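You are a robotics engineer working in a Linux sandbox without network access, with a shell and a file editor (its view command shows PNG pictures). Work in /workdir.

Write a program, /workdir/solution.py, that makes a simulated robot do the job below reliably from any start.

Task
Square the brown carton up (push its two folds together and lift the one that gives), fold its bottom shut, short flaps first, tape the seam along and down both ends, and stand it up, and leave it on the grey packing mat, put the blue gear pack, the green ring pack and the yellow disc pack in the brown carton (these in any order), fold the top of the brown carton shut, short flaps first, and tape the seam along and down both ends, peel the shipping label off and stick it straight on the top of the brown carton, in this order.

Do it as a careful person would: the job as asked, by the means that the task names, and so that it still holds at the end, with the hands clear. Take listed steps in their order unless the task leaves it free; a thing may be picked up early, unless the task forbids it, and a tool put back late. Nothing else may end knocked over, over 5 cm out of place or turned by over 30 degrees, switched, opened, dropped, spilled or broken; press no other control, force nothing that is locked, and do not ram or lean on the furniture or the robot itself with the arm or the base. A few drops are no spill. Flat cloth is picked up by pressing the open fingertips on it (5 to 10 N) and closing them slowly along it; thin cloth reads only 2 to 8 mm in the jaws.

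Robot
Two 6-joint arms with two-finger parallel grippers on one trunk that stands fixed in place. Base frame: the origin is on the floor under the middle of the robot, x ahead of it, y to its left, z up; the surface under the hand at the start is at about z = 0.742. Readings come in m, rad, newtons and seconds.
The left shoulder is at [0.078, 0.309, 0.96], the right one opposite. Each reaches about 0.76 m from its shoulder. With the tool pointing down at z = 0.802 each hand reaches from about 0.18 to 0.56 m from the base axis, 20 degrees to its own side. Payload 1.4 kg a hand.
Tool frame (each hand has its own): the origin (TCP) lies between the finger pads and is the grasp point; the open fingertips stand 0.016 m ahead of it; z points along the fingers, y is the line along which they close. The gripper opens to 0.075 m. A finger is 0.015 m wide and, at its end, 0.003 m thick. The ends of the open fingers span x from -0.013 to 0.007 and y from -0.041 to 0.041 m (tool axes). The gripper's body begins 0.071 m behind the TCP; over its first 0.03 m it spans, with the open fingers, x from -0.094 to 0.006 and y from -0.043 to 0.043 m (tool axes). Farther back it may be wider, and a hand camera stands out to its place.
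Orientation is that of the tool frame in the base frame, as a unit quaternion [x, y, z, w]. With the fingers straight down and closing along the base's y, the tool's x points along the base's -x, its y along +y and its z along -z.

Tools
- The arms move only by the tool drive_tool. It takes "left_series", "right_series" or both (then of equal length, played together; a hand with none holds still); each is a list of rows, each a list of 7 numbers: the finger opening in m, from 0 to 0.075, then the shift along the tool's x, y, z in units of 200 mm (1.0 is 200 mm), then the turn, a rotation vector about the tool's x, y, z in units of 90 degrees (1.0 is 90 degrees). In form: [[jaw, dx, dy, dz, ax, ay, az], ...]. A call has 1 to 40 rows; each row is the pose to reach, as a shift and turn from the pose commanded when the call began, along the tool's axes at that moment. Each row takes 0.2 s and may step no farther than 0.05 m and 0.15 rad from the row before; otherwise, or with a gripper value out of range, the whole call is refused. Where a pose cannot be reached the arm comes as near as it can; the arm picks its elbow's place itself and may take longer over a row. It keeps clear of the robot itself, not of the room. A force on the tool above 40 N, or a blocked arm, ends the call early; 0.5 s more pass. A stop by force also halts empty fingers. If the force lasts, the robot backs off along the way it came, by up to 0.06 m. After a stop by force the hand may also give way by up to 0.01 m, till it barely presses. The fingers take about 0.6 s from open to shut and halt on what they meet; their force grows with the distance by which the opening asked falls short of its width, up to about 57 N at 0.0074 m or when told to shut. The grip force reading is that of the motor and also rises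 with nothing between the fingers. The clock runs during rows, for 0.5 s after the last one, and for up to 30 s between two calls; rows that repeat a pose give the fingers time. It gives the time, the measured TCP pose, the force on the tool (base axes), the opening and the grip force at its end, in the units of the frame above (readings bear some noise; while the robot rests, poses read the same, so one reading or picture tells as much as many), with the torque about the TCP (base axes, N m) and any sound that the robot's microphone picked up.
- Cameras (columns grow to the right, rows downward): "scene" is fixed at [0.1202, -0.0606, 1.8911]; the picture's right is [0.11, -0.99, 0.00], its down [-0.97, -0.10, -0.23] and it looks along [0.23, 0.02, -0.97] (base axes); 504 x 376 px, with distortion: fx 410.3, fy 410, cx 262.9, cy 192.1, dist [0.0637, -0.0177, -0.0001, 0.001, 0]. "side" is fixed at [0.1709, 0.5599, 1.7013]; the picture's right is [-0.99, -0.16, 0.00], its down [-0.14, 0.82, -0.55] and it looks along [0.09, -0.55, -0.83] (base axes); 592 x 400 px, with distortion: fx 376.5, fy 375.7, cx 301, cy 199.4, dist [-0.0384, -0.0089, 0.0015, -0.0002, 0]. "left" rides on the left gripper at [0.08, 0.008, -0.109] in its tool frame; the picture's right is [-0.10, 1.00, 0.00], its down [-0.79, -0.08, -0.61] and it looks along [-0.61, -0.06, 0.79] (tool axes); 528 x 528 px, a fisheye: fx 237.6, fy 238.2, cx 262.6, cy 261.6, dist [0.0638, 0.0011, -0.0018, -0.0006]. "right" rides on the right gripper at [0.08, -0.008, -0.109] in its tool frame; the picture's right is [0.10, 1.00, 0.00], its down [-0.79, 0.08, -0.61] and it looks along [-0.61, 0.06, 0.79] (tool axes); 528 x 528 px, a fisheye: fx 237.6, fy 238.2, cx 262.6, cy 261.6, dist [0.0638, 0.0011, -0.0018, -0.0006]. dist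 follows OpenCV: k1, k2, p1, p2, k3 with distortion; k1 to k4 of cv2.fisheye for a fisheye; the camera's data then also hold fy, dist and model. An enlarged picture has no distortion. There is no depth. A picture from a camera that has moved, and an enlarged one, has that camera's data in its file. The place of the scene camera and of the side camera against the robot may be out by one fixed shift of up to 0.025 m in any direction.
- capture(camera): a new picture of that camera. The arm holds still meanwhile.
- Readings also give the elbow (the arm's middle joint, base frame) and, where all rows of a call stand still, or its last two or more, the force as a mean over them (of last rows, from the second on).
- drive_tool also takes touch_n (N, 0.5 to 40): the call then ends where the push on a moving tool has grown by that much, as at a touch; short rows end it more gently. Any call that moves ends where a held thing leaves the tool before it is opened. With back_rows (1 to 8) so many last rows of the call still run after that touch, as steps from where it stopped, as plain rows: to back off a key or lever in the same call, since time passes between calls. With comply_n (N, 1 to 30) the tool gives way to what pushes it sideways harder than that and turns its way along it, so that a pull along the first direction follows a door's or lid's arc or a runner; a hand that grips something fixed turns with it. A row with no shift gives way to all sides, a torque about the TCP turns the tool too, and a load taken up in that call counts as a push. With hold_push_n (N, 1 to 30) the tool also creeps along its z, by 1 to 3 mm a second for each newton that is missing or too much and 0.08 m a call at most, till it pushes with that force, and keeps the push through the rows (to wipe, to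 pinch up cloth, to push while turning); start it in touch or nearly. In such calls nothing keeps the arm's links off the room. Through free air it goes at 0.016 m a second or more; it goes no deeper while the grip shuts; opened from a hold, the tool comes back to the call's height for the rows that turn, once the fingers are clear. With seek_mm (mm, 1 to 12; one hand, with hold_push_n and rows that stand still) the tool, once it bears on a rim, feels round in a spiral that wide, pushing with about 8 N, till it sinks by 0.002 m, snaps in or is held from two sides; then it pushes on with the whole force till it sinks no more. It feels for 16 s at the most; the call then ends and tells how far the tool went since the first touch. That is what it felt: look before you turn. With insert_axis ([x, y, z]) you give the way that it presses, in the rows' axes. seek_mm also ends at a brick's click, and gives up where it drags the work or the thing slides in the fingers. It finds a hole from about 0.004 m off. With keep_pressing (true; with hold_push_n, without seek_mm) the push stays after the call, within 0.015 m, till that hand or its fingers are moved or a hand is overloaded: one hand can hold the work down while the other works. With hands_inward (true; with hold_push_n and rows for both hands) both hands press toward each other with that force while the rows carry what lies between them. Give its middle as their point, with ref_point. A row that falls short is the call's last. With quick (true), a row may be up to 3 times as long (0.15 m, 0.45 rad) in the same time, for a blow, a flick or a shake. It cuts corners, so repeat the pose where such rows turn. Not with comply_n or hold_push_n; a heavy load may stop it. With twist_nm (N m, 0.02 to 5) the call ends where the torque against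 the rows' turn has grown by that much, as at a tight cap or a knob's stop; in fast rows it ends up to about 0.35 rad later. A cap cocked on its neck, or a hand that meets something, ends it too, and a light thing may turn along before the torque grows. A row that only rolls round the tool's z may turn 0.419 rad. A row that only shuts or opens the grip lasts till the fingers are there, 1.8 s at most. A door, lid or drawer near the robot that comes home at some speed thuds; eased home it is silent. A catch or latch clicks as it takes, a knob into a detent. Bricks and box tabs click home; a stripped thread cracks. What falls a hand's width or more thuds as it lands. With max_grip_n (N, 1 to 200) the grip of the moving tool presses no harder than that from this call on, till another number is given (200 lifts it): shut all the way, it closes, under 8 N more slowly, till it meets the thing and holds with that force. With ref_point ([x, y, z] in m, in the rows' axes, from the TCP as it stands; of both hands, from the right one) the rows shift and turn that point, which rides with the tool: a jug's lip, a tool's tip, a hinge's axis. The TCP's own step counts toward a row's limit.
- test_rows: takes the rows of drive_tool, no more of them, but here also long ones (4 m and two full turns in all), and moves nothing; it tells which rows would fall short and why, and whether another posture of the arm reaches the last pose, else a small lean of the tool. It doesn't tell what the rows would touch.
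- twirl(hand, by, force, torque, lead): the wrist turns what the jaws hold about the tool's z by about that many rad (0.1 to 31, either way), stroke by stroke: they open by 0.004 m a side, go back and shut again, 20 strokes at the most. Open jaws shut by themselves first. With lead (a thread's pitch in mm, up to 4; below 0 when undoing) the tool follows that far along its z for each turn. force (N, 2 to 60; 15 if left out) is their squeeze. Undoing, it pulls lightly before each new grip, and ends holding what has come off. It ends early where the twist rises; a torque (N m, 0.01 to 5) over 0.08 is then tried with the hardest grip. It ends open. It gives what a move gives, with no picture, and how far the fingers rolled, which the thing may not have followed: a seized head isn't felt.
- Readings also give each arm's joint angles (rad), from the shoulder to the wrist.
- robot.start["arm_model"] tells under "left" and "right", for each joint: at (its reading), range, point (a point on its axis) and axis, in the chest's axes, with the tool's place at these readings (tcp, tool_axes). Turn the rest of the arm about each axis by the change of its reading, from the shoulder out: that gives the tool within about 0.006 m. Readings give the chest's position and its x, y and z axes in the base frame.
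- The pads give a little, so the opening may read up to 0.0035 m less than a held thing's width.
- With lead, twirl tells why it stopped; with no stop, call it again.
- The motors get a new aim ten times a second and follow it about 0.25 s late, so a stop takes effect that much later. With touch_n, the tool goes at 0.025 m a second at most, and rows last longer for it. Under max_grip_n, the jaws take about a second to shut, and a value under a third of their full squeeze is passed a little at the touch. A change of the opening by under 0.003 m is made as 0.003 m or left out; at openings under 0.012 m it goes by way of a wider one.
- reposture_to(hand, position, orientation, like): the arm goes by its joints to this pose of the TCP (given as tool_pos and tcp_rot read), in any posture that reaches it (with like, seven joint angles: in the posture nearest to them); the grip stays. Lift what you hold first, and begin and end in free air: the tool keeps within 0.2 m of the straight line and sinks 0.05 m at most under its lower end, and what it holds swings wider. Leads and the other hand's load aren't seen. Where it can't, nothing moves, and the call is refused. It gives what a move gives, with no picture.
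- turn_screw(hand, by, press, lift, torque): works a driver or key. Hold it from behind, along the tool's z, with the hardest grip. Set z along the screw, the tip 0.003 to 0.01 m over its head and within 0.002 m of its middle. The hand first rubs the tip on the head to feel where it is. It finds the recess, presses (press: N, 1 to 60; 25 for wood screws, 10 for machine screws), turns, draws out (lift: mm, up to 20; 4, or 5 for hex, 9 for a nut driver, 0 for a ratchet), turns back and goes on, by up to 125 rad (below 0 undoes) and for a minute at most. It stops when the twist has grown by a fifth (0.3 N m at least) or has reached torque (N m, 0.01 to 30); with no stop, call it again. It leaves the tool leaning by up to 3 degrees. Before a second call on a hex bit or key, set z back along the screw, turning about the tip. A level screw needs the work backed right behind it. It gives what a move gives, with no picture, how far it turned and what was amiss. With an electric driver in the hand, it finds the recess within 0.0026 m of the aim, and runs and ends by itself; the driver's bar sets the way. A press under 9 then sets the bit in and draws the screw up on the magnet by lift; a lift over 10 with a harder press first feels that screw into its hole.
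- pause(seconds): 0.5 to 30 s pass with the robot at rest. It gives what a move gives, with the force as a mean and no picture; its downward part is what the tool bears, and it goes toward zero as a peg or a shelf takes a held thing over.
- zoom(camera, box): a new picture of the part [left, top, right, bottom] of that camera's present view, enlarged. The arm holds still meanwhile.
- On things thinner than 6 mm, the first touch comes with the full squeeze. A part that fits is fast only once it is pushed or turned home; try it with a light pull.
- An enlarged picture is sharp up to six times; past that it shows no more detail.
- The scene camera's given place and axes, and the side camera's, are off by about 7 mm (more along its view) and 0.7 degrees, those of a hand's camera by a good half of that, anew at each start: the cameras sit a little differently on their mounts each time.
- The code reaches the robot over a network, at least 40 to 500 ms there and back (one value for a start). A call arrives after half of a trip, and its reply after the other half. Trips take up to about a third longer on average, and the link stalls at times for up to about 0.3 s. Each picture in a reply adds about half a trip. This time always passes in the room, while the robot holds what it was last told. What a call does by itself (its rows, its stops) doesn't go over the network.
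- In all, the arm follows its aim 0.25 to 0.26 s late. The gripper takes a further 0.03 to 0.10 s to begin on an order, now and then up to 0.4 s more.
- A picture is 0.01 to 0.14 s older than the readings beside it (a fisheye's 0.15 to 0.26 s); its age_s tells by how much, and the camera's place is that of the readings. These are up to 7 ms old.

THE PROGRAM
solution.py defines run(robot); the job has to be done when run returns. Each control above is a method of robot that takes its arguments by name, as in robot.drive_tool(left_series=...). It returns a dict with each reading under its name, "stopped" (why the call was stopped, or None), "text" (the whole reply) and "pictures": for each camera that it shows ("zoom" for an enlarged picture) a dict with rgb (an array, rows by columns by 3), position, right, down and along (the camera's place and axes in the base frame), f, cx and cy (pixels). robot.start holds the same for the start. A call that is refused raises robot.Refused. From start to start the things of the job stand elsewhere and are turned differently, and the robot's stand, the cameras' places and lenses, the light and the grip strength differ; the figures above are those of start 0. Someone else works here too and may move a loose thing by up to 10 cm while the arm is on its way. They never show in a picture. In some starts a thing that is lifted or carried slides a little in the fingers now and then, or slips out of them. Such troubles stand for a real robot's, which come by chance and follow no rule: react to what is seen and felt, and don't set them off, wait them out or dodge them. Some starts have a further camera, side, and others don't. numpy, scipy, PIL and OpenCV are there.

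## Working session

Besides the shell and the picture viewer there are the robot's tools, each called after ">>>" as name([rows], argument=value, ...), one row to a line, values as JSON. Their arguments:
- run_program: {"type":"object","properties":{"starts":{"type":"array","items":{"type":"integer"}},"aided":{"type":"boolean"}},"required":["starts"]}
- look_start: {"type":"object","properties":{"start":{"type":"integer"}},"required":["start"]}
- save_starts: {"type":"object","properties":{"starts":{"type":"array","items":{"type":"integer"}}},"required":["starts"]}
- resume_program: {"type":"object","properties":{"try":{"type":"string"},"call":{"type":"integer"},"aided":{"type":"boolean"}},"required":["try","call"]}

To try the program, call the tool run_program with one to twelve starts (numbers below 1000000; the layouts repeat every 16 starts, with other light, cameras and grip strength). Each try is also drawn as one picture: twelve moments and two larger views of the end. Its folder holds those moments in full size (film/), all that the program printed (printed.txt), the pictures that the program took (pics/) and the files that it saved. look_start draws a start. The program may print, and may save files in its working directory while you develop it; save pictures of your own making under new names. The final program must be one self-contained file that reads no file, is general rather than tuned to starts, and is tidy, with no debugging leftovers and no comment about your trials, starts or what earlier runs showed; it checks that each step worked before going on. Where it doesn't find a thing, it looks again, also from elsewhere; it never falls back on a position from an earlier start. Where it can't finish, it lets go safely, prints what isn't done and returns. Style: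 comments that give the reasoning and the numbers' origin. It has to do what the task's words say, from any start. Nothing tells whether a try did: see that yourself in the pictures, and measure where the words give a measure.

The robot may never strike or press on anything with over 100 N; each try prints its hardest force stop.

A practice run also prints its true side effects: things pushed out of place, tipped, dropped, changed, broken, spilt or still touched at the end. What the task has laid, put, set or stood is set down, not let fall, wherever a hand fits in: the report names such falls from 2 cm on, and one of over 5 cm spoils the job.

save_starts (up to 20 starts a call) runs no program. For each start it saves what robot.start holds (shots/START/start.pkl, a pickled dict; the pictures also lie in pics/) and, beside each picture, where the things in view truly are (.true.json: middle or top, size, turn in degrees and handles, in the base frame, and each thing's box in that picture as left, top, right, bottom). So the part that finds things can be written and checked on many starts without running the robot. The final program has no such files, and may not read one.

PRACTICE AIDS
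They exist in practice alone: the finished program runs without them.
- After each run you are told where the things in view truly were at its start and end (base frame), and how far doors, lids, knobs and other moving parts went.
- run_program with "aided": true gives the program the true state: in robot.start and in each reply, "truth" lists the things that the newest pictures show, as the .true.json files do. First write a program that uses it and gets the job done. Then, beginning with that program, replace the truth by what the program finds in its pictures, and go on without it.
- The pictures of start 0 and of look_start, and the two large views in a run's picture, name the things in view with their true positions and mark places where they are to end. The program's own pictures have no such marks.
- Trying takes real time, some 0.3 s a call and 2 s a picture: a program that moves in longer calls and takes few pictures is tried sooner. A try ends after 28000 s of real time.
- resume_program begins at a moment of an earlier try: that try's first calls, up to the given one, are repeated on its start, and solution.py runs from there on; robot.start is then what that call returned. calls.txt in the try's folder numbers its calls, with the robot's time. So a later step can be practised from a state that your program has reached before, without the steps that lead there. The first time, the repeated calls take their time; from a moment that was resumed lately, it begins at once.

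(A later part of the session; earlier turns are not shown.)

>>> run_program(starts=[80,81,82,84,85,87,88,89,90,92,94,95], aided=true)

```text
start 80: the program ran to its end; ended at 1574 s after 732 calls; force stops 0; side effects: none; picture: runs/107_start80/film.png
truly, at the start (base frame, m): brown carton middle [0.372, -0.163, 0.744], turned -104.0 degrees; grey packing mat top [0.385, -0.25, 0.742], turned -90.0 degrees; blue gear pack middle [0.348, 0.047, 0.754], turned -89.0 degrees; brown carton inside top [0.328, -0.152, 0.82], turned -104.0 degrees; green ring pack middle [0.223, 0.098, 0.755], turned -176.0 degrees; yellow disc pack middle [0.422, 0.076, 0.754], turned -21.0 degrees; shipping label middle [0.505, 0.128, 0.815], turned -121.0 degrees; brown carton left bottom flap middle [0.298, -0.108, 0.75], turned to 0.0 degrees (shut 90.0, open 0.0); brown carton front bottom flap middle [0.285, -0.141, 0.744], turned to 0.0 degrees (shut 90.0, open 0.0); brown carton left wall middle [0.38, -0.129, 0.75], turned to 2.0 degrees (shut 90.0, open 0.0); brown carton back bottom flap middle [0.249, -0.287, 0.753], turned to 0.0 degrees (shut 90.0, open 0.0); brown carton back wall middle [0.335, -0.309, 0.753], turned to 178.0 degrees (shut 90.0, open 0.0); brown carton right bottom flap middle [0.244, -0.322, 0.746], turned to -0.0 degrees (shut 90.0, open 0.0); brown carton left top flap middle [0.463, -0.15, 0.75], turned to 0.0 degrees (shut 90.0, open 0.0); label feeder middle [0.556, 0.097, 0.777], turned -121.0 degrees; brown carton front top flap middle [0.458, -0.185, 0.744], turned to 0.0 degrees (shut 90.0, open 0.0)
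truly, at the end (base frame, m): brown carton middle [0.515, -0.16, 0.794], turned -85.0 degrees; grey packing mat top [0.385, -0.25, 0.742], turned -90.0 degrees; blue gear pack middle [0.43, -0.168, 0.763], turned 96.0 degrees; brown carton inside top [0.438, -0.167, 0.75], turned -85.0 degrees; green ring pack middle [0.488, -0.163, 0.764], turned -85.0 degrees; yellow disc pack middle [0.431, -0.179, 0.791], turned -84.0 degrees; shipping label middle [0.476, -0.168, 0.847], turned -175.0 degrees; red tape gun middle [0.373, -0.593, 0.769], turned 9.0 degrees; brown carton right top flap middle [0.444, -0.244, 0.838], turned to 95.1 degrees (shut 90.0, open 0.0); brown carton right wall middle [0.449, -0.282, 0.794], turned to 87.6 degrees (shut 90.0, open 0.0); brown carton back top flap middle [0.4, -0.177, 0.845], turned to 90.2 degrees (shut 90.0, open 0.0); brown carton back wall middle [0.362, -0.181, 0.794], turned to 92.4 degrees (shut 90.0, open 0.0); brown carton right bottom flap middle [0.444, -0.244, 0.747], turned to 89.7 degrees (shut 90.0, open 0.0); brown carton front top flap middle [0.477, -0.164, 0.845], turned to 90.4 degrees (shut 90.0, open 0.0); brown carton back bottom flap middle [0.4, -0.177, 0.744], turned to 90.0 degrees (shut 90.0, open 0.0)
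truly, parts that move: brown carton left bottom flap turns from 90 (shut) to 0 (open) degrees: 0 at the start, 0 to 172 on the way, 89.7 at the end; brown carton front bottom flap turns from 90 (shut) to 0 (open) degrees: 0 at the start, -4.9 to 90.5 on the way, 90 at the end; brown carton left wall turns from 90 (shut) to 0 (open) degrees: 2 at the start, 2 to 91.6 on the way, 87.6 at the end; brown carton back bottom flap turns from 90 (shut) to 0 (open) degrees: 0 at the start, -19 to 90.4 on the way, 90 at the end; brown carton back wall turns from 90 (shut) to 0 (open) degrees: 178 at the start, 45 to 178 on the way, 92.4 at the end; brown carton right bottom flap turns from 90 (shut) to 0 (open) degrees: -0 at the start, -0 to 172 on the way, 89.7 at the end; brown carton left top flap turns from 90 (shut) to 0 (open) degrees: 0 at the start, 0 to 172 on the way, 94.8 at the end; brown carton front top flap turns from 90 (shut) to 0 (open) degrees: 0 at the start, -18.4 to 90.5 on the way, 90.4 at the end
469 'put the yellow pack in': a move was cut short (stopped in row 1 (right hand): the held thing left the tool; the commanded pose 
732 The job is done.
732 END real 2436 cpu 81

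start 81: the program ran to its end; ended at 1818 s after 789 calls; force stops 0; side effects: none; picture: runs/107_start81/film.png
truly, at the start (base frame, m): brown carton middle [0.435, -0.225, 0.744], turned -90.0 degrees; grey packing mat top [0.435, -0.3, 0.742], turned -90.0 degrees; blue gear pack middle [0.414, 0.178, 0.754], turned -4.0 degrees; brown carton inside top [0.39, -0.225, 0.82], turned -90.0 degrees; green ring pack middle [0.258, 0.004, 0.755], turned 6.0 degrees; yellow disc pack middle [0.422, 0.077, 0.754], turned 147.0 degrees; shipping label middle [0.531, 0.01, 0.815], turned -90.0 degrees; brown carton left bottom flap middle [0.35, -0.19, 0.75], turned to 0.0 degrees (shut 90.0, open 0.0); brown carton front bottom flap middle [0.346, -0.225, 0.744], turned to 0.0 degrees (shut 90.0, open 0.0); brown carton left wall middle [0.435, -0.19, 0.75], turned to 2.0 degrees (shut 90.0, open 0.0); brown carton back bottom flap middle [0.346, -0.375, 0.753], turned to 0.0 degrees (shut 90.0, open 0.0); brown carton back wall middle [0.435, -0.375, 0.753], turned to 178.0 degrees (shut 90.0, open 0.0); brown carton right bottom flap middle [0.35, -0.41, 0.746], turned to -0.0 degrees (shut 90.0, open 0.0); brown carton left top flap middle [0.52, -0.19, 0.75], turned to 0.0 degrees (shut 90.0, open 0.0); brown carton front top flap middle [0.524, -0.225, 0.744], turned to 0.0 degrees (shut 90.0, open 0.0); brown carton right wall middle [0.435, -0.41, 0.746], turned to 2.0 degrees (shut 90.0, open 0.0)
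truly, at the end (base frame, m): brown carton middle [0.507, -0.204, 0.794], turned -87.0 degrees; grey packing mat top [0.435, -0.3, 0.742], turned -90.0 degrees; blue gear pack middle [0.421, -0.206, 0.763], turned -87.0 degrees; brown carton inside top [0.43, -0.208, 0.75], turned -87.0 degrees; green ring pack middle [0.479, -0.205, 0.764], turned 91.0 degrees; yellow disc pack middle [0.42, -0.218, 0.791], turned -177.0 degrees; shipping label middle [0.391, -0.216, 0.847], turned 179.0 degrees; brown carton right top flap middle [0.433, -0.285, 0.836], turned to 97.5 degrees (shut 90.0, open 0.0); brown carton right wall middle [0.436, -0.323, 0.794], turned to 87.4 degrees (shut 90.0, open 0.0); brown carton back top flap middle [0.392, -0.217, 0.845], turned to 90.3 degrees (shut 90.0, open 0.0); brown carton back wall middle [0.354, -0.219, 0.794], turned to 92.6 degrees (shut 90.0, open 0.0); red tape gun middle [0.423, -0.644, 0.769], turned 10.0 degrees; brown carton right bottom flap middle [0.433, -0.285, 0.747], turned to 89.7 degrees (shut 90.0, open 0.0); brown carton front top flap middle [0.469, -0.206, 0.845], turned to 90.4 degrees (shut 90.0, open 0.0); brown carton back bottom flap middle [0.392, -0.217, 0.744], turned to 90.0 degrees (shut 90.0, open 0.0); brown carton left top flap middle [0.428, -0.137, 0.837], turned to 96.8 degrees (shut 90.0, open 0.0)
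truly, parts that move: brown carton left bottom flap turns from 90 (shut) to 0 (open) degrees: 0 at the start, 0 to 172 on the way, 89.7 at the end; brown carton front bottom flap turns from 90 (shut) to 0 (open) degrees: 0 at the start, -5.1 to 90.6 on the way, 90 at the end; brown carton left wall turns from 90 (shut) to 0 (open) degrees: 2 at the start, 2 to 92.5 on the way, 87.4 at the end; brown carton back bottom flap turns from 90 (shut) to 0 (open) degrees: 0 at the start, -19.9 to 90.5 on the way, 90 at the end; brown carton back wall turns from 90 (shut) to 0 (open) degrees: 178 at the start, 45 to 178 on the way, 92.6 at the end; brown carton right bottom flap turns from 90 (shut) to 0 (open) degrees: -0 at the start, -0.1 to 172 on the way, 89.7 at the end; brown carton left top flap turns from 90 (shut) to 0 (open) degrees: 0 at the start, 0 to 172 on the way, 96.8 at the end; brown carton front top flap turns from 90 (shut) to 0 (open) degrees: 0 at the start, -18.6 to 90.5 on the way, 90.4 at the end
427 'put the green pack in': the wrist has met a flap.
789 The job is done.
789 END real 2682 cpu 80

start 82: the program ran to its end; ended at 434 s after 169 calls; force stops 1, the hardest at 40 N; side effects: none; picture: runs/107_start82/film.png
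truly, at the start (base frame, m): brown carton middle [0.45, -0.28, 0.744], turned -101.0 degrees; grey packing mat top [0.385, -0.3, 0.742], turned -90.0 degrees; blue gear pack middle [0.442, -0.063, 0.755], turned -12.0 degrees; brown carton inside top [0.406, -0.272, 0.82], turned -101.0 degrees; green ring pack middle [0.429, 0.231, 0.755], turned 88.0 degrees; yellow disc pack middle [0.406, 0.057, 0.754], turned 133.0 degrees; shipping label middle [0.552, -0.006, 0.815], turned -116.0 degrees; brown carton left bottom flap middle [0.373, -0.23, 0.75], turned to 0.0 degrees (shut 90.0, open 0.0); brown carton front bottom flap middle [0.363, -0.263, 0.744], turned to 0.0 degrees (shut 90.0, open 0.0); brown carton left wall middle [0.457, -0.246, 0.75], turned to 2.0 degrees (shut 90.0, open 0.0); brown carton back bottom flap middle [0.334, -0.41, 0.753], turned to 0.0 degrees (shut 90.0, open 0.0); brown carton back wall middle [0.421, -0.427, 0.753], turned to 178.0 degrees (shut 90.0, open 0.0); brown carton right bottom flap middle [0.331, -0.446, 0.746], turned to -0.0 degrees (shut 90.0, open 0.0); brown carton left top flap middle [0.54, -0.262, 0.75], turned to 0.0 degrees (shut 90.0, open 0.0); brown carton front top flap middle [0.537, -0.297, 0.744], turned to 0.0 degrees (shut 90.0, open 0.0); brown carton right wall middle [0.415, -0.462, 0.746], turned to 2.0 degrees (shut 90.0, open 0.0)
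truly, at the end (base frame, m): brown carton middle [0.426, -0.27, 0.744], turned -95.0 degrees; grey packing mat top [0.385, -0.3, 0.742], turned -90.0 degrees; blue gear pack middle [0.286, 0.146, 0.754], turned -45.0 degrees; brown carton inside top [0.382, -0.267, 0.821], turned -95.0 degrees; green ring pack middle [0.429, 0.231, 0.755], turned 88.0 degrees; yellow disc pack middle [0.406, 0.057, 0.754], turned 133.0 degrees; shipping label middle [0.552, -0.006, 0.815], turned -116.0 degrees; brown carton back bottom flap middle [0.326, -0.412, 0.753], turned to 0.0 degrees (shut 90.0, open 0.0); brown carton right bottom flap middle [0.327, -0.448, 0.746], turned to -0.0 degrees (shut 90.0, open 0.0); brown carton back wall middle [0.414, -0.419, 0.753], turned to 178.0 degrees (shut 90.0, open 0.0); brown carton right wall middle [0.411, -0.455, 0.746], turned to 2.0 degrees (shut 90.0, open 0.0); red tape gun middle [0.369, -0.641, 0.769], turned 10.0 degrees; brown carton front bottom flap middle [0.338, -0.263, 0.744], turned to 0.1 degrees (shut 90.0, open 0.0); brown carton right top flap middle [0.496, -0.461, 0.746], turned to -0.2 degrees (shut 90.0, open 0.0); brown carton back top flap middle [0.503, -0.426, 0.753], turned to 0.6 degrees (shut 90.0, open 0.0); brown carton left bottom flap middle [0.344, -0.228, 0.75], turned to 0.3 degrees (shut 90.0, open 0.0)
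truly, parts that move: brown carton left bottom flap turns from 90 (shut) to 0 (open) degrees: 0 at the start, 0 to 0.6 on the way, 0.3 at the end; brown carton front bottom flap turns from 90 (shut) to 0 (open) degrees: 0 at the start, -0.2 to 0.1 on the way, 0.1 at the end; brown carton left wall turns from 90 (shut) to 0 (open) degrees: 2 at the start, 2 to 2 on the way, 2 at the end; brown carton back bottom flap turns from 90 (shut) to 0 (open) degrees: 0 at the start, 0 to 0 on the way, 0 at the end; brown carton back wall turns from 90 (shut) to 0 (open) degrees: 178 at the start, 178 to 178 on the way, 178 at the end; brown carton right bottom flap turns from 90 (shut) to 0 (open) degrees: -0 at the start, -0 to -0 on the way, -0 at the end; brown carton left top flap turns from 90 (shut) to 0 (open) degrees: 0 at the start, 0 to 0.6 on the way, 0.5 at the end; brown carton front top flap turns from 90 (shut) to 0 (open) degrees: 0 at the start, -0.2 to 0.1 on the way, -0.1 at the end
75 'square the carton up': a move was cut short (stopped in row 2 (left hand): the force on the tool passed its limit at 40 N (the 
130 'square the carton up': the right hand has no room to lift the fold.
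139 'square the carton up': the right hand has no room to lift the fold.
147 'square the carton up': the right hand has no room to lift the fold.
155 'square the carton up': the right hand has no room to lift the fold.
163 'square the carton up': the right hand has no room to lift the fold.
169 Not done: square the carton up; stand it on its top; fold the left bottom flap; fold the right bottom flap; fold the back bottom flap; fold the front 
169 END real 632 cpu 41

start 84: the program ran to its end; ended at 1834 s after 993 calls; force stops 0; side effects: none; picture: runs/107_start84/film.png
truly, at the start (base frame, m): brown carton middle [0.564, -0.257, 0.744], turned -126.0 degrees; grey packing mat top [0.585, -0.25, 0.742], turned -90.0 degrees; blue gear pack middle [0.452, 0.23, 0.754], turned -51.0 degrees; brown carton inside top [0.528, -0.231, 0.82], turned -126.0 degrees; green ring pack middle [0.476, 0.001, 0.756], turned 156.0 degrees; yellow disc pack middle [0.484, 0.089, 0.754], turned 75.0 degrees; shipping label middle [0.686, 0.073, 0.815], turned -78.0 degrees; brown carton back bottom flap middle [0.405, -0.327, 0.753], turned to 0.0 degrees (shut 90.0, open 0.0); brown carton right bottom flap middle [0.387, -0.358, 0.746], turned to -0.0 degrees (shut 90.0, open 0.0); brown carton front bottom flap middle [0.492, -0.205, 0.744], turned to 0.0 degrees (shut 90.0, open 0.0); brown carton left bottom flap middle [0.516, -0.179, 0.75], turned to 0.0 degrees (shut 90.0, open 0.0); brown carton back wall middle [0.477, -0.379, 0.753], turned to 178.0 degrees (shut 90.0, open 0.0); brown carton right wall middle [0.456, -0.408, 0.746], turned to 2.0 degrees (shut 90.0, open 0.0); brown carton left wall middle [0.585, -0.229, 0.75],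 turned to 2.0 degrees (shut 90.0, open 0.0); brown carton back top flap middle [0.549, -0.431, 0.753], turned to 0.0 degrees (shut 90.0, open 0.0); brown carton right top flap middle [0.525, -0.457, 0.746], turned to -0.0 degrees (shut 90.0, open 0.0)
truly, at the end (base frame, m): brown carton middle [0.584, -0.167, 0.794], turned -88.0 degrees; grey packing mat top [0.585, -0.25, 0.742], turned -90.0 degrees; blue gear pack middle [0.499, -0.172, 0.763], turned -89.0 degrees; brown carton inside top [0.508, -0.17, 0.75], turned -88.0 degrees; green ring pack middle [0.558, -0.167, 0.764], turned -87.0 degrees; yellow disc pack middle [0.499, -0.177, 0.791], turned -89.0 degrees; shipping label middle [0.473, -0.174, 0.847], turned -179.0 degrees; brown carton right top flap middle [0.509, -0.247, 0.839], turned to 92.6 degrees (shut 90.0, open 0.0); brown carton right wall middle [0.512, -0.285, 0.794], turned to 87.4 degrees (shut 90.0, open 0.0); brown carton front top flap middle [0.546, -0.168, 0.845], turned to 90.3 degrees (shut 90.0, open 0.0); brown carton back top flap middle [0.469, -0.178, 0.845], turned to 90.3 degrees (shut 90.0, open 0.0); brown carton right bottom flap middle [0.509, -0.247, 0.747], turned to 89.7 degrees (shut 90.0, open 0.0); brown carton front bottom flap middle [0.546, -0.168, 0.744], turned to 90.0 degrees (shut 90.0, open 0.0); brown carton back wall middle [0.431, -0.18, 0.794], turned to 92.6 degrees (shut 90.0, open 0.0); red tape gun middle [0.774, -0.264, 0.77], turned 95.0 degrees; brown carton left top flap middle [0.506, -0.099, 0.84], turned to 92.3 degrees (shut 90.0, open 0.0)
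truly, parts that move: brown carton back bottom flap turns from 90 (shut) to 0 (open) degrees: 0 at the start, -15 to 90.6 on the way, 90 at the end; brown carton right bottom flap turns from 90 (shut) to 0 (open) degrees: -0 at the start, -0.1 to 172 on the way, 89.7 at the end; brown carton front bottom flap turns from 90 (shut) to 0 (open) degrees: 0 at the start, -5.3 to 90.4 on the way, 90 at the end; brown carton left bottom flap turns from 90 (shut) to 0 (open) degrees: 0 at the start, 0 to 172 on the way, 89.7 at the end; brown carton back wall turns from 90 (shut) to 0 (open) degrees: 178 at the start, 45 to 178 on the way, 92.6 at the end; brown carton right wall turns from 90 (shut) to 0 (open) degrees: 2 at the start, 2 to 135 on the way, 87.4 at the end; brown carton left wall turns from 90 (shut) to 0 (open) degrees: 2 at the start, 2 to 92.4 on the way, 87.4 at the end; brown carton back top flap turns from 90 (shut) to 0 (open) degrees: 0 at the start, -1.5 to 90.4 on the way, 90.3 at the end
584 'put the green pack in': the wrist has met a flap.
610 'put the green pack in': the wrist has met a flap.
623 'put the green pack in': the wrist has met a flap.
916 'tape the top': a move was cut short (stopped in row 20 (right hand): the held thing left the tool; the commanded pose is now th
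979 'put the gun back': the right hand has no room to move the gun.
986 'put the gun back': the right hand has no room to move the gun.
993 'put the gun back': the right hand has no room to move the gun.
993 END troubles
993 END real 2831 cpu 115

start 85: the program ran to its end; ended at 2029 s after 906 calls; force stops 0; side effects: none; picture: runs/107_start85/film.png
truly, at the start (base frame, m): brown carton middle [0.535, -0.275, 0.744], turned -90.0 degrees; grey packing mat top [0.535, -0.35, 0.742], turned -90.0 degrees; blue gear pack middle [0.576, -0.059, 0.754], turned 70.0 degrees; brown carton inside top [0.49, -0.275, 0.82], turned -90.0 degrees; green ring pack middle [0.374, -0.03, 0.755], turned 34.0 degrees; yellow disc pack middle [0.514, 0.106, 0.754], turned 22.0 degrees; shipping label middle [0.631, -0.04, 0.815], turned -90.0 degrees; brown carton front bottom flap middle [0.446, -0.275, 0.744], turned to 0.0 degrees (shut 90.0, open 0.0); brown carton left bottom flap middle [0.45, -0.24, 0.75], turned to 0.0 degrees (shut 90.0, open 0.0); brown carton back bottom flap middle [0.446, -0.425, 0.753], turned to 0.0 degrees (shut 90.0, open 0.0); brown carton left wall middle [0.535, -0.24, 0.75], turned to 2.0 degrees (shut 90.0, open 0.0); brown carton back wall middle [0.535, -0.425, 0.753], turned to 178.0 degrees (shut 90.0, open 0.0); brown carton left top flap middle [0.62, -0.24, 0.75], turned to 0.0 degrees (shut 90.0, open 0.0); brown carton front top flap middle [0.624, -0.275, 0.744], turned to 0.0 degrees (shut 90.0, open 0.0); brown carton back top flap middle [0.624, -0.425, 0.753], turned to 0.0 degrees (shut 90.0, open 0.0)
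truly, at the end (base frame, m): brown carton middle [0.528, -0.25, 0.794], turned -83.0 degrees; grey packing mat top [0.535, -0.35, 0.742], turned -90.0 degrees; blue gear pack middle [0.446, -0.261, 0.763], turned -83.0 degrees; brown carton inside top [0.452, -0.259, 0.75], turned -83.0 degrees; green ring pack middle [0.499, -0.254, 0.764], turned 99.0 degrees; yellow disc pack middle [0.443, -0.258, 0.791], turned 6.0 degrees; shipping label middle [0.415, -0.268, 0.847], turned -175.0 degrees; brown carton right top flap middle [0.459, -0.336, 0.837], turned to 95.5 degrees (shut 90.0, open 0.0); brown carton back top flap middle [0.414, -0.27, 0.845], turned to 90.3 degrees (shut 90.0, open 0.0); brown carton right wall middle [0.465, -0.373, 0.794], turned to 87.4 degrees (shut 90.0, open 0.0); brown carton back wall middle [0.376, -0.275, 0.794], turned to 92.6 degrees (shut 90.0, open 0.0); brown carton front top flap middle [0.49, -0.254, 0.845], turned to 90.3 degrees (shut 90.0, open 0.0); brown carton back bottom flap middle [0.414, -0.27, 0.744], turned to 90.0 degrees (shut 90.0, open 0.0); brown carton left top flap middle [0.445, -0.189, 0.838], turned to 94.3 degrees (shut 90.0, open 0.0); brown carton front bottom flap middle [0.49, -0.254, 0.744], turned to 90.0 degrees (shut 90.0, open 0.0); brown carton left wall middle [0.439, -0.151, 0.794], turned to 87.4 degrees (shut 90.0, open 0.0)
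truly, parts that move: brown carton front bottom flap turns from 90 (shut) to 0 (open) degrees: 0 at the start, -5.3 to 90.4 on the way, 90 at the end; brown carton left bottom flap turns from 90 (shut) to 0 (open) degrees: 0 at the start, 0 to 172 on the way, 89.7 at the end; brown carton back bottom flap turns from 90 (shut) to 0 (open) degrees: 0 at the start, -20.8 to 90.5 on the way, 90 at the end; brown carton left wall turns from 90 (shut) to 0 (open) degrees: 2 at the start, 2 to 135 on the way, 87.4 at the end; brown carton back wall turns from 90 (shut) to 0 (open) degrees: 178 at the start, 45 to 178 on the way, 92.6 at the end; brown carton left top flap turns from 90 (shut) to 0 (open) degrees: 0 at the start, 0 to 172 on the way, 94.3 at the end; brown carton front top flap turns from 90 (shut) to 0 (open) degrees: 0 at the start, -19.1 to 90.4 on the way, 90.3 at the end; brown carton back top flap turns from 90 (shut) to 0 (open) degrees: 0 at the start, 0 to 90.5 on the way, 90.3 at the end
632 'tape the top': a pose was out of reach.
718 'tape the top': a pose was out of reach.
906 The job is done.
906 END real 3262 cpu 98

start 87: the program ran to its end; ended at 1679 s after 902 calls; force stops 0; side effects: none; picture: runs/107_start87/film.png
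truly, at the start (base frame, m): brown carton middle [0.526, -0.276, 0.744], turned -77.0 degrees; grey packing mat top [0.585, -0.3, 0.742], turned -90.0 degrees; blue gear pack middle [0.556, 0.147, 0.754], turned 41.0 degrees; brown carton inside top [0.483, -0.286, 0.82], turned -77.0 degrees; green ring pack middle [0.411, 0.105, 0.755], turned -96.0 degrees; yellow disc pack middle [0.506, -0.044, 0.754], turned 150.0 degrees; shipping label middle [0.747, 0.015, 0.815], turned -85.0 degrees; brown carton left bottom flap middle [0.435, -0.261, 0.75], turned to 0.0 degrees (shut 90.0, open 0.0); brown carton front bottom flap middle [0.439, -0.296, 0.744], turned to 0.0 degrees (shut 90.0, open 0.0); brown carton left wall middle [0.518, -0.242, 0.75], turned to 2.0 degrees (shut 90.0, open 0.0); brown carton back bottom flap middle [0.473, -0.442, 0.753], turned to 0.0 degrees (shut 90.0, open 0.0); brown carton left top flap middle [0.601, -0.223, 0.75], turned to 0.0 degrees (shut 90.0, open 0.0); brown carton front top flap middle [0.613, -0.256, 0.744], turned to 0.0 degrees (shut 90.0, open 0.0); brown carton back wall middle [0.56, -0.422, 0.753], turned to 178.0 degrees (shut 90.0, open 0.0); brown carton back top flap middle [0.646, -0.402, 0.753], turned to 0.0 degrees (shut 90.0, open 0.0)
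truly, at the end (base frame, m): brown carton middle [0.584, -0.199, 0.794], turned -83.0 degrees; grey packing mat top [0.585, -0.3, 0.742], turned -90.0 degrees; blue gear pack middle [0.504, -0.213, 0.763], turned -83.0 degrees; brown carton inside top [0.508, -0.208, 0.75], turned -83.0 degrees; yellow disc pack middle [0.5, -0.215, 0.791], turned -83.0 degrees; shipping label middle [0.471, -0.217, 0.847], turned -173.0 degrees; brown carton right top flap middle [0.516, -0.284, 0.839], turned to 92.7 degrees (shut 90.0, open 0.0); brown carton back top flap middle [0.471, -0.219, 0.845], turned to 90.3 degrees (shut 90.0, open 0.0); brown carton right wall middle [0.522, -0.322, 0.794], turned to 87.4 degrees (shut 90.0, open 0.0); brown carton back wall middle [0.433, -0.224, 0.794], turned to 92.6 degrees (shut 90.0, open 0.0); brown carton front top flap middle [0.546, -0.203, 0.845], turned to 90.2 degrees (shut 90.0, open 0.0); brown carton back bottom flap middle [0.471, -0.219, 0.744], turned to 90.0 degrees (shut 90.0, open 0.0); brown carton left top flap middle [0.501, -0.138, 0.84], turned to 91.6 degrees (shut 90.0, open 0.0)
truly, parts that move: brown carton left bottom flap turns from 90 (shut) to 0 (open) degrees: 0 at the start, 0 to 172 on the way, 89.7 at the end; brown carton front bottom flap turns from 90 (shut) to 0 (open) degrees: 0 at the start, -5.1 to 90.4 on the way, 90 at the end; brown carton left wall turns from 90 (shut) to 0 (open) degrees: 2 at the start, 2 to 135 on the way, 87.4 at the end; brown carton back bottom flap turns from 90 (shut) to 0 (open) degrees: 0 at the start, -17.2 to 90.4 on the way, 90 at the end; brown carton left top flap turns from 90 (shut) to 0 (open) degrees: 0 at the start, -8.3 to 172 on the way, 91.6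 at the end; brown carton front top flap turns from 90 (shut) to 0 (open) degrees: 0 at the start, -19.7 to 90.4 on the way, 90.2 at the end; brown carton back wall turns from 90 (shut) to 0 (open) degrees: 178 at the start, 45 to 178 on the way, 92.6 at the end; brown carton back top flap turns from 90 (shut) to 0 (open) degrees: 0 at the start, -0.3 to 90.4 on the way, 90.3 at the end
526 'put the green pack in': the wrist has met a flap.
902 The job is done.
902 END real 2575 cpu 86

start 88: the program ran to its end; ended at 685 s after 240 calls; force stops 1, the hardest at 43 N; side effects: none; picture: runs/107_start88/film.png
truly, at the start (base frame, m): brown carton middle [0.385, -0.125, 0.744], turned -90.0 degrees; grey packing mat top [0.385, -0.2, 0.742], turned -90.0 degrees; blue gear pack middle [0.391, 0.185, 0.754], turned 66.0 degrees; brown carton inside top [0.34, -0.125, 0.82], turned -90.0 degrees; green ring pack middle [0.282, 0.074, 0.755], turned 126.0 degrees; yellow disc pack middle [0.48, 0.23, 0.754], turned 78.0 degrees; shipping label middle [0.481, 0.11, 0.815], turned -90.0 degrees; brown carton back wall middle [0.385, -0.275, 0.753], turned to 178.0 degrees (shut 90.0, open 0.0); brown carton back bottom flap middle [0.296, -0.275, 0.753], turned to 0.0 degrees (shut 90.0, open 0.0); brown carton front bottom flap middle [0.296, -0.125, 0.744], turned to 0.0 degrees (shut 90.0, open 0.0); brown carton left wall middle [0.385, -0.09, 0.75], turned to 2.0 degrees (shut 90.0, open 0.0); brown carton left bottom flap middle [0.3, -0.09, 0.75], turned to 0.0 degrees (shut 90.0, open 0.0); brown carton right wall middle [0.385, -0.31, 0.746], turned to 2.0 degrees (shut 90.0, open 0.0); brown carton right bottom flap middle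 [0.3, -0.31, 0.746], turned to -0.0 degrees (shut 90.0, open 0.0); brown carton back top flap middle [0.474, -0.275, 0.753], turned to 0.0 degrees (shut 90.0, open 0.0); brown carton front top flap middle [0.474, -0.125, 0.744], turned to 0.0 degrees (shut 90.0, open 0.0)
truly, at the end (base frame, m): brown carton middle [0.438, -0.13, 0.744], turned -94.0 degrees; grey packing mat top [0.385, -0.2, 0.742], turned -90.0 degrees; blue gear pack middle [0.391, 0.185, 0.754], turned 66.0 degrees; brown carton inside top [0.393, -0.126, 0.82], turned -94.0 degrees; green ring pack middle [0.282, 0.074, 0.755], turned 126.0 degrees; yellow disc pack middle [0.48, 0.23, 0.754], turned 78.0 degrees; shipping label middle [0.481, 0.11, 0.815], turned -90.0 degrees; red tape gun middle [0.369, -0.541, 0.769], turned 10.0 degrees; label feeder middle [0.541, 0.11, 0.777], turned -90.0 degrees; brown carton left bottom flap middle [0.361, -0.011, 0.821], turned to 0.2 degrees (shut 90.0, open 0.0); brown carton left wall middle [0.446, -0.017, 0.821], turned to 90.7 degrees (shut 90.0, open 0.0); brown carton right bottom flap middle [0.345, -0.234, 0.821], turned to 0.6 degrees (shut 90.0, open 0.0); brown carton left top flap middle [0.53, -0.023, 0.821], turned to 0.0 degrees (shut 90.0, open 0.0); brown carton right wall middle [0.43, -0.24, 0.821], turned to 90.7 degrees (shut 90.0, open 0.0); brown carton back bottom flap middle [0.349, -0.121, 0.897], turned to 0.5 degrees (shut 90.0, open 0.0); brown carton back wall middle [0.438, -0.128, 0.897], turned to 89.3 degrees (shut 90.0, open 0.0)
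truly, parts that move: brown carton back wall turns from 90 (shut) to 0 (open) degrees: 178 at the start, 45 to 178 on the way, 89.3 at the end; brown carton back bottom flap turns from 90 (shut) to 0 (open) degrees: 0 at the start, 0 to 0.5 on the way, 0.5 at the end; brown carton front bottom flap turns from 90 (shut) to 0 (open) degrees: 0 at the start, -0.1 to 0.7 on the way, 0.6 at the end; brown carton left wall turns from 90 (shut) to 0 (open) degrees: 2 at the start, 2 to 92 on the way, 90.7 at the end; brown carton left bottom flap turns from 90 (shut) to 0 (open) degrees: 0 at the start, 0 to 0.2 on the way, 0.2 at the end; brown carton right wall turns from 90 (shut) to 0 (open) degrees: 2 at the start, 2 to 135 on the way, 90.7 at the end; brown carton right bottom flap turns from 90 (shut) to 0 (open) degrees: -0 at the start, -0 to 0.6 on the way, 0.6 at the end; brown carton back top flap turns from 90 (shut) to 0 (open) degrees: 0 at the start, 0 to 0 on the way, 0 at the end
56 'square the carton up': a move was cut short (stopped in row 35 (right hand): the force on the tool passed its limit at 43 N (th
90 'square the carton up': the carton is not to be seen.
121 'square the carton up': the carton is not to be seen.
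152 'square the carton up': the carton is not to be seen.
181 'square the carton up': the carton is not to be seen.
210 'square the carton up': the carton is not to be seen.
240 'square the carton up': the carton is not to be seen.
240 END troubles
240 END real 1140 cpu 202

start 89: the program ran to its end; ended at 1557 s after 799 calls; force stops 0; side effects: none; picture: runs/107_start89/film.png
truly, at the start (base frame, m): brown carton middle [0.424, -0.124, 0.744], turned -101.0 degrees; grey packing mat top [0.435, -0.25, 0.742], turned -90.0 degrees; blue gear pack middle [0.388, 0.226, 0.754], turned 88.0 degrees; brown carton inside top [0.381, -0.115, 0.82], turned -101.0 degrees; green ring pack middle [0.467, 0.17, 0.755], turned -90.0 degrees; yellow disc pack middle [0.546, 0.175, 0.754], turned 166.0 degrees; shipping label middle [0.531, 0.06, 0.815], turned -90.0 degrees; brown carton front bottom flap middle [0.337, -0.107, 0.744], turned to 0.0 degrees (shut 90.0, open 0.0); brown carton left bottom flap middle [0.348, -0.073, 0.75], turned to 0.0 degrees (shut 90.0, open 0.0); brown carton back bottom flap middle [0.309, -0.254, 0.753], turned to 0.0 degrees (shut 90.0, open 0.0); brown carton left wall middle [0.431, -0.089, 0.75], turned to 2.0 degrees (shut 90.0, open 0.0); brown carton back wall middle [0.396, -0.271, 0.753], turned to 178.0 degrees (shut 90.0, open 0.0); brown carton right bottom flap middle [0.306, -0.289, 0.746], turned to -0.0 degrees (shut 90.0, open 0.0); brown carton right wall middle [0.389, -0.305, 0.746], turned to 2.0 degrees (shut 90.0, open 0.0); brown carton left top flap middle [0.514, -0.105, 0.75], turned to 0.0 degrees (shut 90.0, open 0.0); brown carton front top flap middle [0.512, -0.14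, 0.744], turned to 0.0 degrees (shut 90.0, open 0.0)
truly, at the end (base frame, m): brown carton middle [0.522, -0.153, 0.794], turned -84.0 degrees; grey packing mat top [0.435, -0.25, 0.742], turned -90.0 degrees; blue gear pack middle [0.439, -0.162, 0.763], turned 95.0 degrees; brown carton inside top [0.445, -0.16, 0.75], turned -84.0 degrees; green ring pack middle [0.496, -0.158, 0.764], turned 96.0 degrees; yellow disc pack middle [0.439, -0.156, 0.791], turned 6.0 degrees; shipping label middle [0.48, -0.162, 0.847], turned -176.0 degrees; red tape gun middle [0.419, -0.594, 0.769], turned 9.0 degrees; brown carton right top flap middle [0.451, -0.237, 0.839], turned to 92.5 degrees (shut 90.0, open 0.0); brown carton right wall middle [0.457, -0.275, 0.794], turned to 87.4 degrees (shut 90.0, open 0.0); brown carton back top flap middle [0.407, -0.171, 0.845], turned to 90.2 degrees (shut 90.0, open 0.0); brown carton back wall middle [0.369, -0.174, 0.794], turned to 92.6 degrees (shut 90.0, open 0.0); brown carton right bottom flap middle [0.451, -0.237, 0.747], turned to 89.7 degrees (shut 90.0, open 0.0); brown carton front top flap middle [0.484, -0.156, 0.845], turned to 90.3 degrees (shut 90.0, open 0.0); brown carton back bottom flap middle [0.407, -0.171, 0.744], turned to 90.0 degrees (shut 90.0, open 0.0)
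truly, parts that move: brown carton front bottom flap turns from 90 (shut) to 0 (open) degrees: 0 at the start, -4.8 to 90.4 on the way, 90 at the end; brown carton left bottom flap turns from 90 (shut) to 0 (open) degrees: 0 at the start, 0 to 172 on the way, 89.7 at the end; brown carton back bottom flap turns from 90 (shut) to 0 (open) degrees: 0 at the start, -18.3 to 90.4 on the way, 90 at the end; brown carton left wall turns from 90 (shut) to 0 (open) degrees: 2 at the start, 2 to 92.2 on the way, 87.4 at the end; brown carton back wall turns from 90 (shut) to 0 (open) degrees: 178 at the start, 45 to 178 on the way, 92.6 at the end; brown carton right bottom flap turns from 90 (shut) to 0 (open) degrees: -0 at the start, -0 to 172 on the way, 89.7 at the end; brown carton right wall turns from 90 (shut) to 0 (open) degrees: 2 at the start, 2 to 135.1 on the way, 87.4 at the end; brown carton left top flap turns from 90 (shut) to 0 (open) degrees: 0 at the start, -0.3 to 172 on the way, 94 at the end
799 The job is done.
799 END real 2464 cpu 82

start 90: the program ran to its end; ended at 1690 s after 798 calls; force stops 1, the hardest at 40 N; side effects: pk label is still touched; picture: runs/107_start90/film.png
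truly, at the start (base frame, m): brown carton middle [0.504, -0.13, 0.744], turned -92.0 degrees; grey packing mat top [0.485, -0.15, 0.742], turned -90.0 degrees; blue gear pack middle [0.482, 0.146, 0.754], turned -116.0 degrees; brown carton inside top [0.46, -0.128, 0.82], turned -92.0 degrees; green ring pack middle [0.344, 0.148, 0.755], turned -24.0 degrees; yellow disc pack middle [0.433, 0.242, 0.754], turned -89.0 degrees; shipping label middle [0.655, 0.084, 0.815], turned -103.0 degrees; brown carton front bottom flap middle [0.416, -0.127, 0.744], turned to 0.0 degrees (shut 90.0, open 0.0); brown carton left bottom flap middle [0.421, -0.092, 0.75], turned to 0.0 degrees (shut 90.0, open 0.0); brown carton back bottom flap middle [0.409, -0.276, 0.753], turned to 0.0 degrees (shut 90.0, open 0.0); brown carton right bottom flap middle [0.412, -0.312, 0.746], turned to -0.0 degrees (shut 90.0, open 0.0); brown carton left wall middle [0.506, -0.095, 0.75], turned to 2.0 degrees (shut 90.0, open 0.0); brown carton back wall middle [0.498, -0.28, 0.753], turned to 178.0 degrees (shut 90.0, open 0.0); brown carton right wall middle [0.497, -0.315, 0.746], turned to 2.0 degrees (shut 90.0, open 0.0); brown carton front top flap middle [0.593, -0.134, 0.744], turned to 0.0 degrees (shut 90.0, open 0.0); brown carton left top flap middle [0.591, -0.099, 0.75], turned to 0.0 degrees (shut 90.0, open 0.0)
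truly, at the end (base frame, m): brown carton middle [0.51, -0.156, 0.794], turned -86.0 degrees; grey packing mat top [0.485, -0.15, 0.742], turned -90.0 degrees; brown carton inside top [0.433, -0.162, 0.75], turned -86.0 degrees; green ring pack middle [0.484, -0.16, 0.764], turned -85.0 degrees; yellow disc pack middle [0.423, -0.159, 0.791], turned -86.0 degrees; shipping label middle [0.266, 0.472, 1.0], turned -149.0 degrees; red tape gun middle [0.37, -0.468, 0.769], turned 50.0 degrees; brown carton right top flap middle [0.438, -0.239, 0.838], turned to 95.1 degrees (shut 90.0, open 0.0); brown carton right wall middle [0.442, -0.277, 0.794], turned to 87.4 degrees (shut 90.0, open 0.0); brown carton back top flap middle [0.395, -0.171, 0.845], turned to 90.4 degrees (shut 90.0, open 0.0); brown carton back wall middle [0.357, -0.174, 0.794], turned to 92.6 degrees (shut 90.0, open 0.0); brown carton right bottom flap middle [0.437, -0.239, 0.747], turned to 89.7 degrees (shut 90.0, open 0.0); brown carton front top flap middle [0.472, -0.159, 0.845], turned to 90.4 degrees (shut 90.0, open 0.0); brown carton back bottom flap middle [0.395, -0.171, 0.744], turned to 90.0 degrees (shut 90.0, open 0.0)
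truly, parts that move: brown carton front bottom flap turns from 90 (shut) to 0 (open) degrees: 0 at the start, -4.5 to 90.4 on the way, 90 at the end; brown carton left bottom flap turns from 90 (shut) to 0 (open) degrees: 0 at the start, 0 to 172 on the way, 89.7 at the end; brown carton back bottom flap turns from 90 (shut) to 0 (open) degrees: 0 at the start, -14.8 to 90.5 on the way, 90 at the end; brown carton right bottom flap turns from 90 (shut) to 0 (open) degrees: -0 at the start, -0 to 172 on the way, 89.7 at the end; brown carton left wall turns from 90 (shut) to 0 (open) degrees: 2 at the start, 2 to 91.4 on the way, 87.4 at the end; brown carton back wall turns from 90 (shut) to 0 (open) degrees: 178 at the start, 45 to 178 on the way, 92.6 at the end; brown carton right wall turns from 90 (shut) to 0 (open) degrees: 2 at the start, 2 to 135 on the way, 87.4 at the end; brown carton front top flap turns from 90 (shut) to 0 (open) degrees: 0 at the start, -14.8 to 90.4 on the way, 90.4 at the end
701 'stick the label on': a move was cut short (stopped in row 1 (left hand): the force on the tool passed its limit at 40 N (the re
728 'stick the label on': the feeder is not to be seen.
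754 'stick the label on': the feeder is not to be seen.
769 'stick the label on': the right hand has no room to peel the label.
790 'stick the label on': the right hand has no room to peel the label.
798 Not done: stick the label on; leave the carton on the mat; put the gun back
798 END real 2658 cpu 85

start 92: the program ran to its end; ended at 1770 s after 836 calls; force stops 0; side effects: none; picture: runs/107_start92/film.png
truly, at the start (base frame, m): brown carton middle [0.498, -0.217, 0.744], turned -96.0 degrees; grey packing mat top [0.485, -0.25, 0.742], turned -90.0 degrees; blue gear pack middle [0.542, 0.076, 0.754], turned -101.0 degrees; brown carton inside top [0.454, -0.212, 0.82], turned -96.0 degrees; green ring pack middle [0.363, 0.034, 0.755], turned 170.0 degrees; yellow disc pack middle [0.438, 0.191, 0.754], turned 176.0 degrees; shipping label middle [0.657, -0.007, 0.815], turned -94.0 degrees; brown carton front bottom flap middle [0.41, -0.208, 0.744], turned to 0.0 degrees (shut 90.0, open 0.0); brown carton left bottom flap middle [0.417, -0.173, 0.75], turned to 0.0 degrees (shut 90.0, open 0.0); brown carton back bottom flap middle [0.395, -0.357, 0.753], turned to 0.0 degrees (shut 90.0, open 0.0); brown carton left wall middle [0.501, -0.182, 0.75], turned to 2.0 degrees (shut 90.0, open 0.0); brown carton back wall middle [0.483, -0.366, 0.753], turned to 178.0 degrees (shut 90.0, open 0.0); brown carton right wall middle [0.48, -0.401, 0.746], turned to 2.0 degrees (shut 90.0, open 0.0); brown carton left top flap middle [0.586, -0.19, 0.75], turned to 0.0 degrees (shut 90.0, open 0.0); brown carton front top flap middle [0.586, -0.226, 0.744], turned to 0.0 degrees (shut 90.0, open 0.0); brown carton back top flap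 middle [0.572, -0.375, 0.753], turned to 0.0 degrees (shut 90.0, open 0.0)
truly, at the end (base frame, m): brown carton middle [0.508, -0.159, 0.794], turned -88.0 degrees; grey packing mat top [0.485, -0.25, 0.742], turned -90.0 degrees; blue gear pack middle [0.424, -0.165, 0.763], turned -88.0 degrees; brown carton inside top [0.431, -0.162, 0.75], turned -88.0 degrees; green ring pack middle [0.482, -0.169, 0.764], turned 92.0 degrees; yellow disc pack middle [0.424, -0.161, 0.791], turned -88.0 degrees; shipping label middle [0.392, -0.156, 0.847], turned 178.0 degrees; brown carton right top flap middle [0.433, -0.239, 0.837], turned to 96.1 degrees (shut 90.0, open 0.0); brown carton right wall middle [0.435, -0.277, 0.794], turned to 87.4 degrees (shut 90.0, open 0.0); red tape gun middle [0.473, -0.593, 0.769], turned 10.0 degrees; brown carton back top flap middle [0.393, -0.17, 0.845], turned to 90.4 degrees (shut 90.0, open 0.0); brown carton back wall middle [0.355, -0.171, 0.794], turned to 92.6 degrees (shut 90.0, open 0.0); brown carton front top flap middle [0.47, -0.161, 0.845], turned to 90.3 degrees (shut 90.0, open 0.0); brown carton back bottom flap middle [0.393, -0.17, 0.744], turned to 90.0 degrees (shut 90.0, open 0.0)
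truly, parts that move: brown carton front bottom flap turns from 90 (shut) to 0 (open) degrees: 0 at the start, -4.6 to 90.4 on the way, 90 at the end; brown carton left bottom flap turns from 90 (shut) to 0 (open) degrees: 0 at the start, 0 to 172 on the way, 89.7 at the end; brown carton back bottom flap turns from 90 (shut) to 0 (open) degrees: 0 at the start, -17.9 to 90.5 on the way, 90 at the end; brown carton left wall turns from 90 (shut) to 0 (open) degrees: 2 at the start, 2 to 135 on the way, 87.4 at the end; brown carton back wall turns from 90 (shut) to 0 (open) degrees: 178 at the start, 45 to 178 on the way, 92.6 at the end; brown carton right wall turns from 90 (shut) to 0 (open) degrees: 2 at the start, 2 to 135 on the way, 87.4 at the end; brown carton left top flap turns from 90 (shut) to 0 (open) degrees: 0 at the start, 0 to 172 on the way, 94 at the end; brown carton front top flap turns from 90 (shut) to 0 (open) degrees: 0 at the start, -16.4 to 90.4 on the way, 90.3 at the end
482 'put the yellow pack in': the yellow pack wasn't caught.
836 The job is done.
836 END real 2645 cpu 78

start 94: the program ran to its end; ended at 1885 s after 809 calls; force stops 0; side effects: none; picture: runs/107_start94/film.png
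truly, at the start (base frame, m): brown carton middle [0.341, -0.294, 0.744], turned -84.0 degrees; grey packing mat top [0.385, -0.3, 0.742], turned -90.0 degrees; blue gear pack middle [0.426, 0.098, 0.754], turned -161.0 degrees; brown carton inside top [0.296, -0.298, 0.82], turned -84.0 degrees; green ring pack middle [0.241, -0.043, 0.755], turned -4.0 degrees; yellow disc pack middle [0.315, 0.092, 0.754], turned 27.0 degrees; shipping label middle [0.527, -0.027, 0.815], turned -61.0 degrees; brown carton left bottom flap middle [0.253, -0.267, 0.75], turned to 0.0 degrees (shut 90.0, open 0.0); brown carton front bottom flap middle [0.252, -0.303, 0.744], turned to 0.0 degrees (shut 90.0, open 0.0); brown carton left wall middle [0.337, -0.259, 0.75], turned to 2.0 degrees (shut 90.0, open 0.0); brown carton left top flap middle [0.422, -0.25, 0.75], turned to 0.0 degrees (shut 90.0, open 0.0); brown carton front top flap middle [0.429, -0.285, 0.744], turned to 0.0 degrees (shut 90.0, open 0.0); brown carton back bottom flap middle [0.267, -0.452, 0.753], turned to 0.0 degrees (shut 90.0, open 0.0); brown carton back wall middle [0.356, -0.443, 0.753], turned to 178.0 degrees (shut 90.0, open 0.0); brown carton right bottom flap middle [0.275, -0.486, 0.746], turned to -0.0 degrees (shut 90.0, open 0.0); brown carton right wall middle [0.359, -0.478, 0.746], turned to 2.0 degrees (shut 90.0, open 0.0)
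truly, at the end (base frame, m): brown carton middle [0.509, -0.205, 0.794], turned -85.0 degrees; grey packing mat top [0.385, -0.3, 0.742], turned -90.0 degrees; blue gear pack middle [0.429, -0.219, 0.763], turned 94.0 degrees; brown carton inside top [0.433, -0.212, 0.75], turned -85.0 degrees; green ring pack middle [0.484, -0.21, 0.764], turned -85.0 degrees; yellow disc pack middle [0.425, -0.212, 0.791], turned -175.0 degrees; shipping label middle [0.486, -0.049, 0.741], turned -58.0 degrees; brown carton right top flap middle [0.439, -0.288, 0.838], turned to 95.2 degrees (shut 90.0, open 0.0); brown carton right wall middle [0.443, -0.326, 0.794], turned to 88.1 degrees (shut 90.0, open 0.0); brown carton back top flap middle [0.395, -0.22, 0.845], turned to 90.0 degrees (shut 90.0, open 0.0); red tape gun middle [0.37, -0.645, 0.769], turned 10.0 degrees; brown carton back wall middle [0.357, -0.224, 0.794], turned to 91.9 degrees (shut 90.0, open 0.0); brown carton right bottom flap middle [0.438, -0.288, 0.747], turned to 89.7 degrees (shut 90.0, open 0.0); brown carton front top flap middle [0.471, -0.209, 0.845], turned to 90.4 degrees (shut 90.0, open 0.0); brown carton back bottom flap middle [0.395, -0.22, 0.744], turned to 90.0 degrees (shut 90.0, open 0.0); brown carton left top flap middle [0.428, -0.141, 0.838], turned to 95.0 degrees (shut 90.0, open 0.0)
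truly, parts that move: brown carton left bottom flap turns from 90 (shut) to 0 (open) degrees: 0 at the start, 0 to 172 on the way, 89.7 at the end; brown carton front bottom flap turns from 90 (shut) to 0 (open) degrees: 0 at the start, -4.8 to 90.5 on the way, 90 at the end; brown carton left wall turns from 90 (shut) to 0 (open) degrees: 2 at the start, 2 to 92.4 on the way, 88.1 at the end; brown carton left top flap turns from 90 (shut) to 0 (open) degrees: 0 at the start, 0 to 172 on the way, 95 at the end; brown carton front top flap turns from 90 (shut) to 0 (open) degrees: 0 at the start, -20.4 to 90.5 on the way, 90.4 at the end; brown carton back bottom flap turns from 90 (shut) to 0 (open) degrees: 0 at the start, -20.2 to 90.6 on the way, 90 at the end; brown carton back wall turns from 90 (shut) to 0 (open) degrees: 178 at the start, 45 to 178 on the way, 91.9 at the end; brown carton right bottom flap turns from 90 (shut) to 0 (open) degrees: -0 at the start, -0.5 to 172 on the way, 89.7 at the end
737 'stick the label on': the right hand has no room to peel the label.
755 'stick the label on': the feeder is no longer where it was.
780 'stick the label on': the feeder is not to be seen.
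802 'stick the label on': the right hand has no room to peel the label.
809 Not done: stick the label on; leave the carton on the mat; put the gun back
809 END real 2732 cpu 116

start 95: the program ran to its end; ended at 1555 s after 669 calls; force stops 0; side effects: none; picture: runs/107_start95/film.png
truly, at the start (base frame, m): brown carton middle [0.423, -0.194, 0.744], turned -117.0 degrees; grey packing mat top [0.385, -0.25, 0.742], turned -90.0 degrees; blue gear pack middle [0.421, 0.026, 0.754], turned -21.0 degrees; brown carton inside top [0.383, -0.174, 0.82], turned -117.0 degrees; green ring pack middle [0.493, 0.206, 0.755], turned 77.0 degrees; yellow disc pack middle [0.277, 0.13, 0.754], turned 139.0 degrees; shipping label middle [0.585, -0.022, 0.815], turned -65.0 degrees; brown carton back bottom flap middle [0.276, -0.288, 0.753], turned to 0.0 degrees (shut 90.0, open 0.0); brown carton front bottom flap middle [0.344, -0.154, 0.744], turned to 0.0 degrees (shut 90.0, open 0.0); brown carton back wall middle [0.356, -0.328, 0.753], turned to 178.0 degrees (shut 90.0, open 0.0); brown carton left bottom flap middle [0.363, -0.124, 0.75], turned to 0.0 degrees (shut 90.0, open 0.0); brown carton right bottom flap middle [0.264, -0.321, 0.746], turned to -0.0 degrees (shut 90.0, open 0.0); brown carton left wall middle [0.439, -0.163, 0.75], turned to 2.0 degrees (shut 90.0, open 0.0); brown carton right wall middle [0.34, -0.359, 0.746], turned to 2.0 degrees (shut 90.0, open 0.0); brown carton back top flap middle [0.435, -0.368, 0.753], turned to 0.0 degrees (shut 90.0, open 0.0); brown carton front top flap middle [0.503, -0.234, 0.744], turned to 0.0 degrees (shut 90.0, open 0.0)
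truly, at the end (base frame, m): brown carton middle [0.511, -0.16, 0.794], turned -84.0 degrees; grey packing mat top [0.385, -0.25, 0.742], turned -90.0 degrees; blue gear pack middle [0.429, -0.174, 0.763], turned -85.0 degrees; brown carton inside top [0.435, -0.168, 0.75], turned -84.0 degrees; green ring pack middle [0.486, -0.166, 0.764], turned -84.0 degrees; yellow disc pack middle [0.426, -0.167, 0.791], turned 95.0 degrees; shipping label middle [0.585, -0.022, 0.815], turned -65.0 degrees; red tape gun middle [0.376, -0.59, 0.769], turned 9.0 degrees; brown carton right top flap middle [0.441, -0.245, 0.836], turned to 97.2 degrees (shut 90.0, open 0.0); brown carton right wall middle [0.446, -0.283, 0.794], turned to 87.4 degrees (shut 90.0, open 0.0); brown carton back top flap middle [0.397, -0.179, 0.845], turned to 90.3 degrees (shut 90.0, open 0.0); brown carton back wall middle [0.359, -0.183, 0.794], turned to 92.6 degrees (shut 90.0, open 0.0); brown carton right bottom flap middle [0.441, -0.245, 0.747], turned to 89.7 degrees (shut 90.0, open 0.0); brown carton front top flap middle [0.473, -0.164, 0.845], turned to 90.4 degrees (shut 90.0, open 0.0); brown carton back bottom flap middle [0.397, -0.179, 0.744], turned to 90.0 degrees (shut 90.0, open 0.0); brown carton left top flap middle [0.429, -0.098, 0.837], turned to 95.6 degrees (shut 90.0, open 0.0)
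truly, parts that move: brown carton back bottom flap turns from 90 (shut) to 0 (open) degrees: 0 at the start, -23.5 to 90.6 on the way, 90 at the end; brown carton front bottom flap turns from 90 (shut) to 0 (open) degrees: 0 at the start, -5.1 to 90.5 on the way, 90 at the end; brown carton back wall turns from 90 (shut) to 0 (open) degrees: 178 at the start, 45 to 178 on the way, 92.6 at the end; brown carton left bottom flap turns from 90 (shut) to 0 (open) degrees: 0 at the start, 0 to 172 on the way, 89.7 at the end; brown carton right bottom flap turns from 90 (shut) to 0 (open) degrees: -0 at the start, -0 to 172 on the way, 89.7 at the end; brown carton left wall turns from 90 (shut) to 0 (open) degrees: 2 at the start, 2 to 92.4 on the way, 87.4 at the end; brown carton right wall turns from 90 (shut) to 0 (open) degrees: 2 at the start, 2 to 135 on the way, 87.4 at the end; brown carton back top flap turns from 90 (shut) to 0 (open) degrees: 0 at the start, 0 to 90.5 on the way, 90.3 at the end
624 'stick the label on': the feeder is no longer where it was.
637 'stick the label on': the feeder is no longer where it was.
645 'stick the label on': the left camera finds no place to look from.
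653 'stick the label on': the left camera finds no place to look from.
661 'stick the label on': the left camera finds no place to look from.
669 Not done: stick the label on; leave the carton on the mat; put the gun back
669 END real 2412 cpu 103
```

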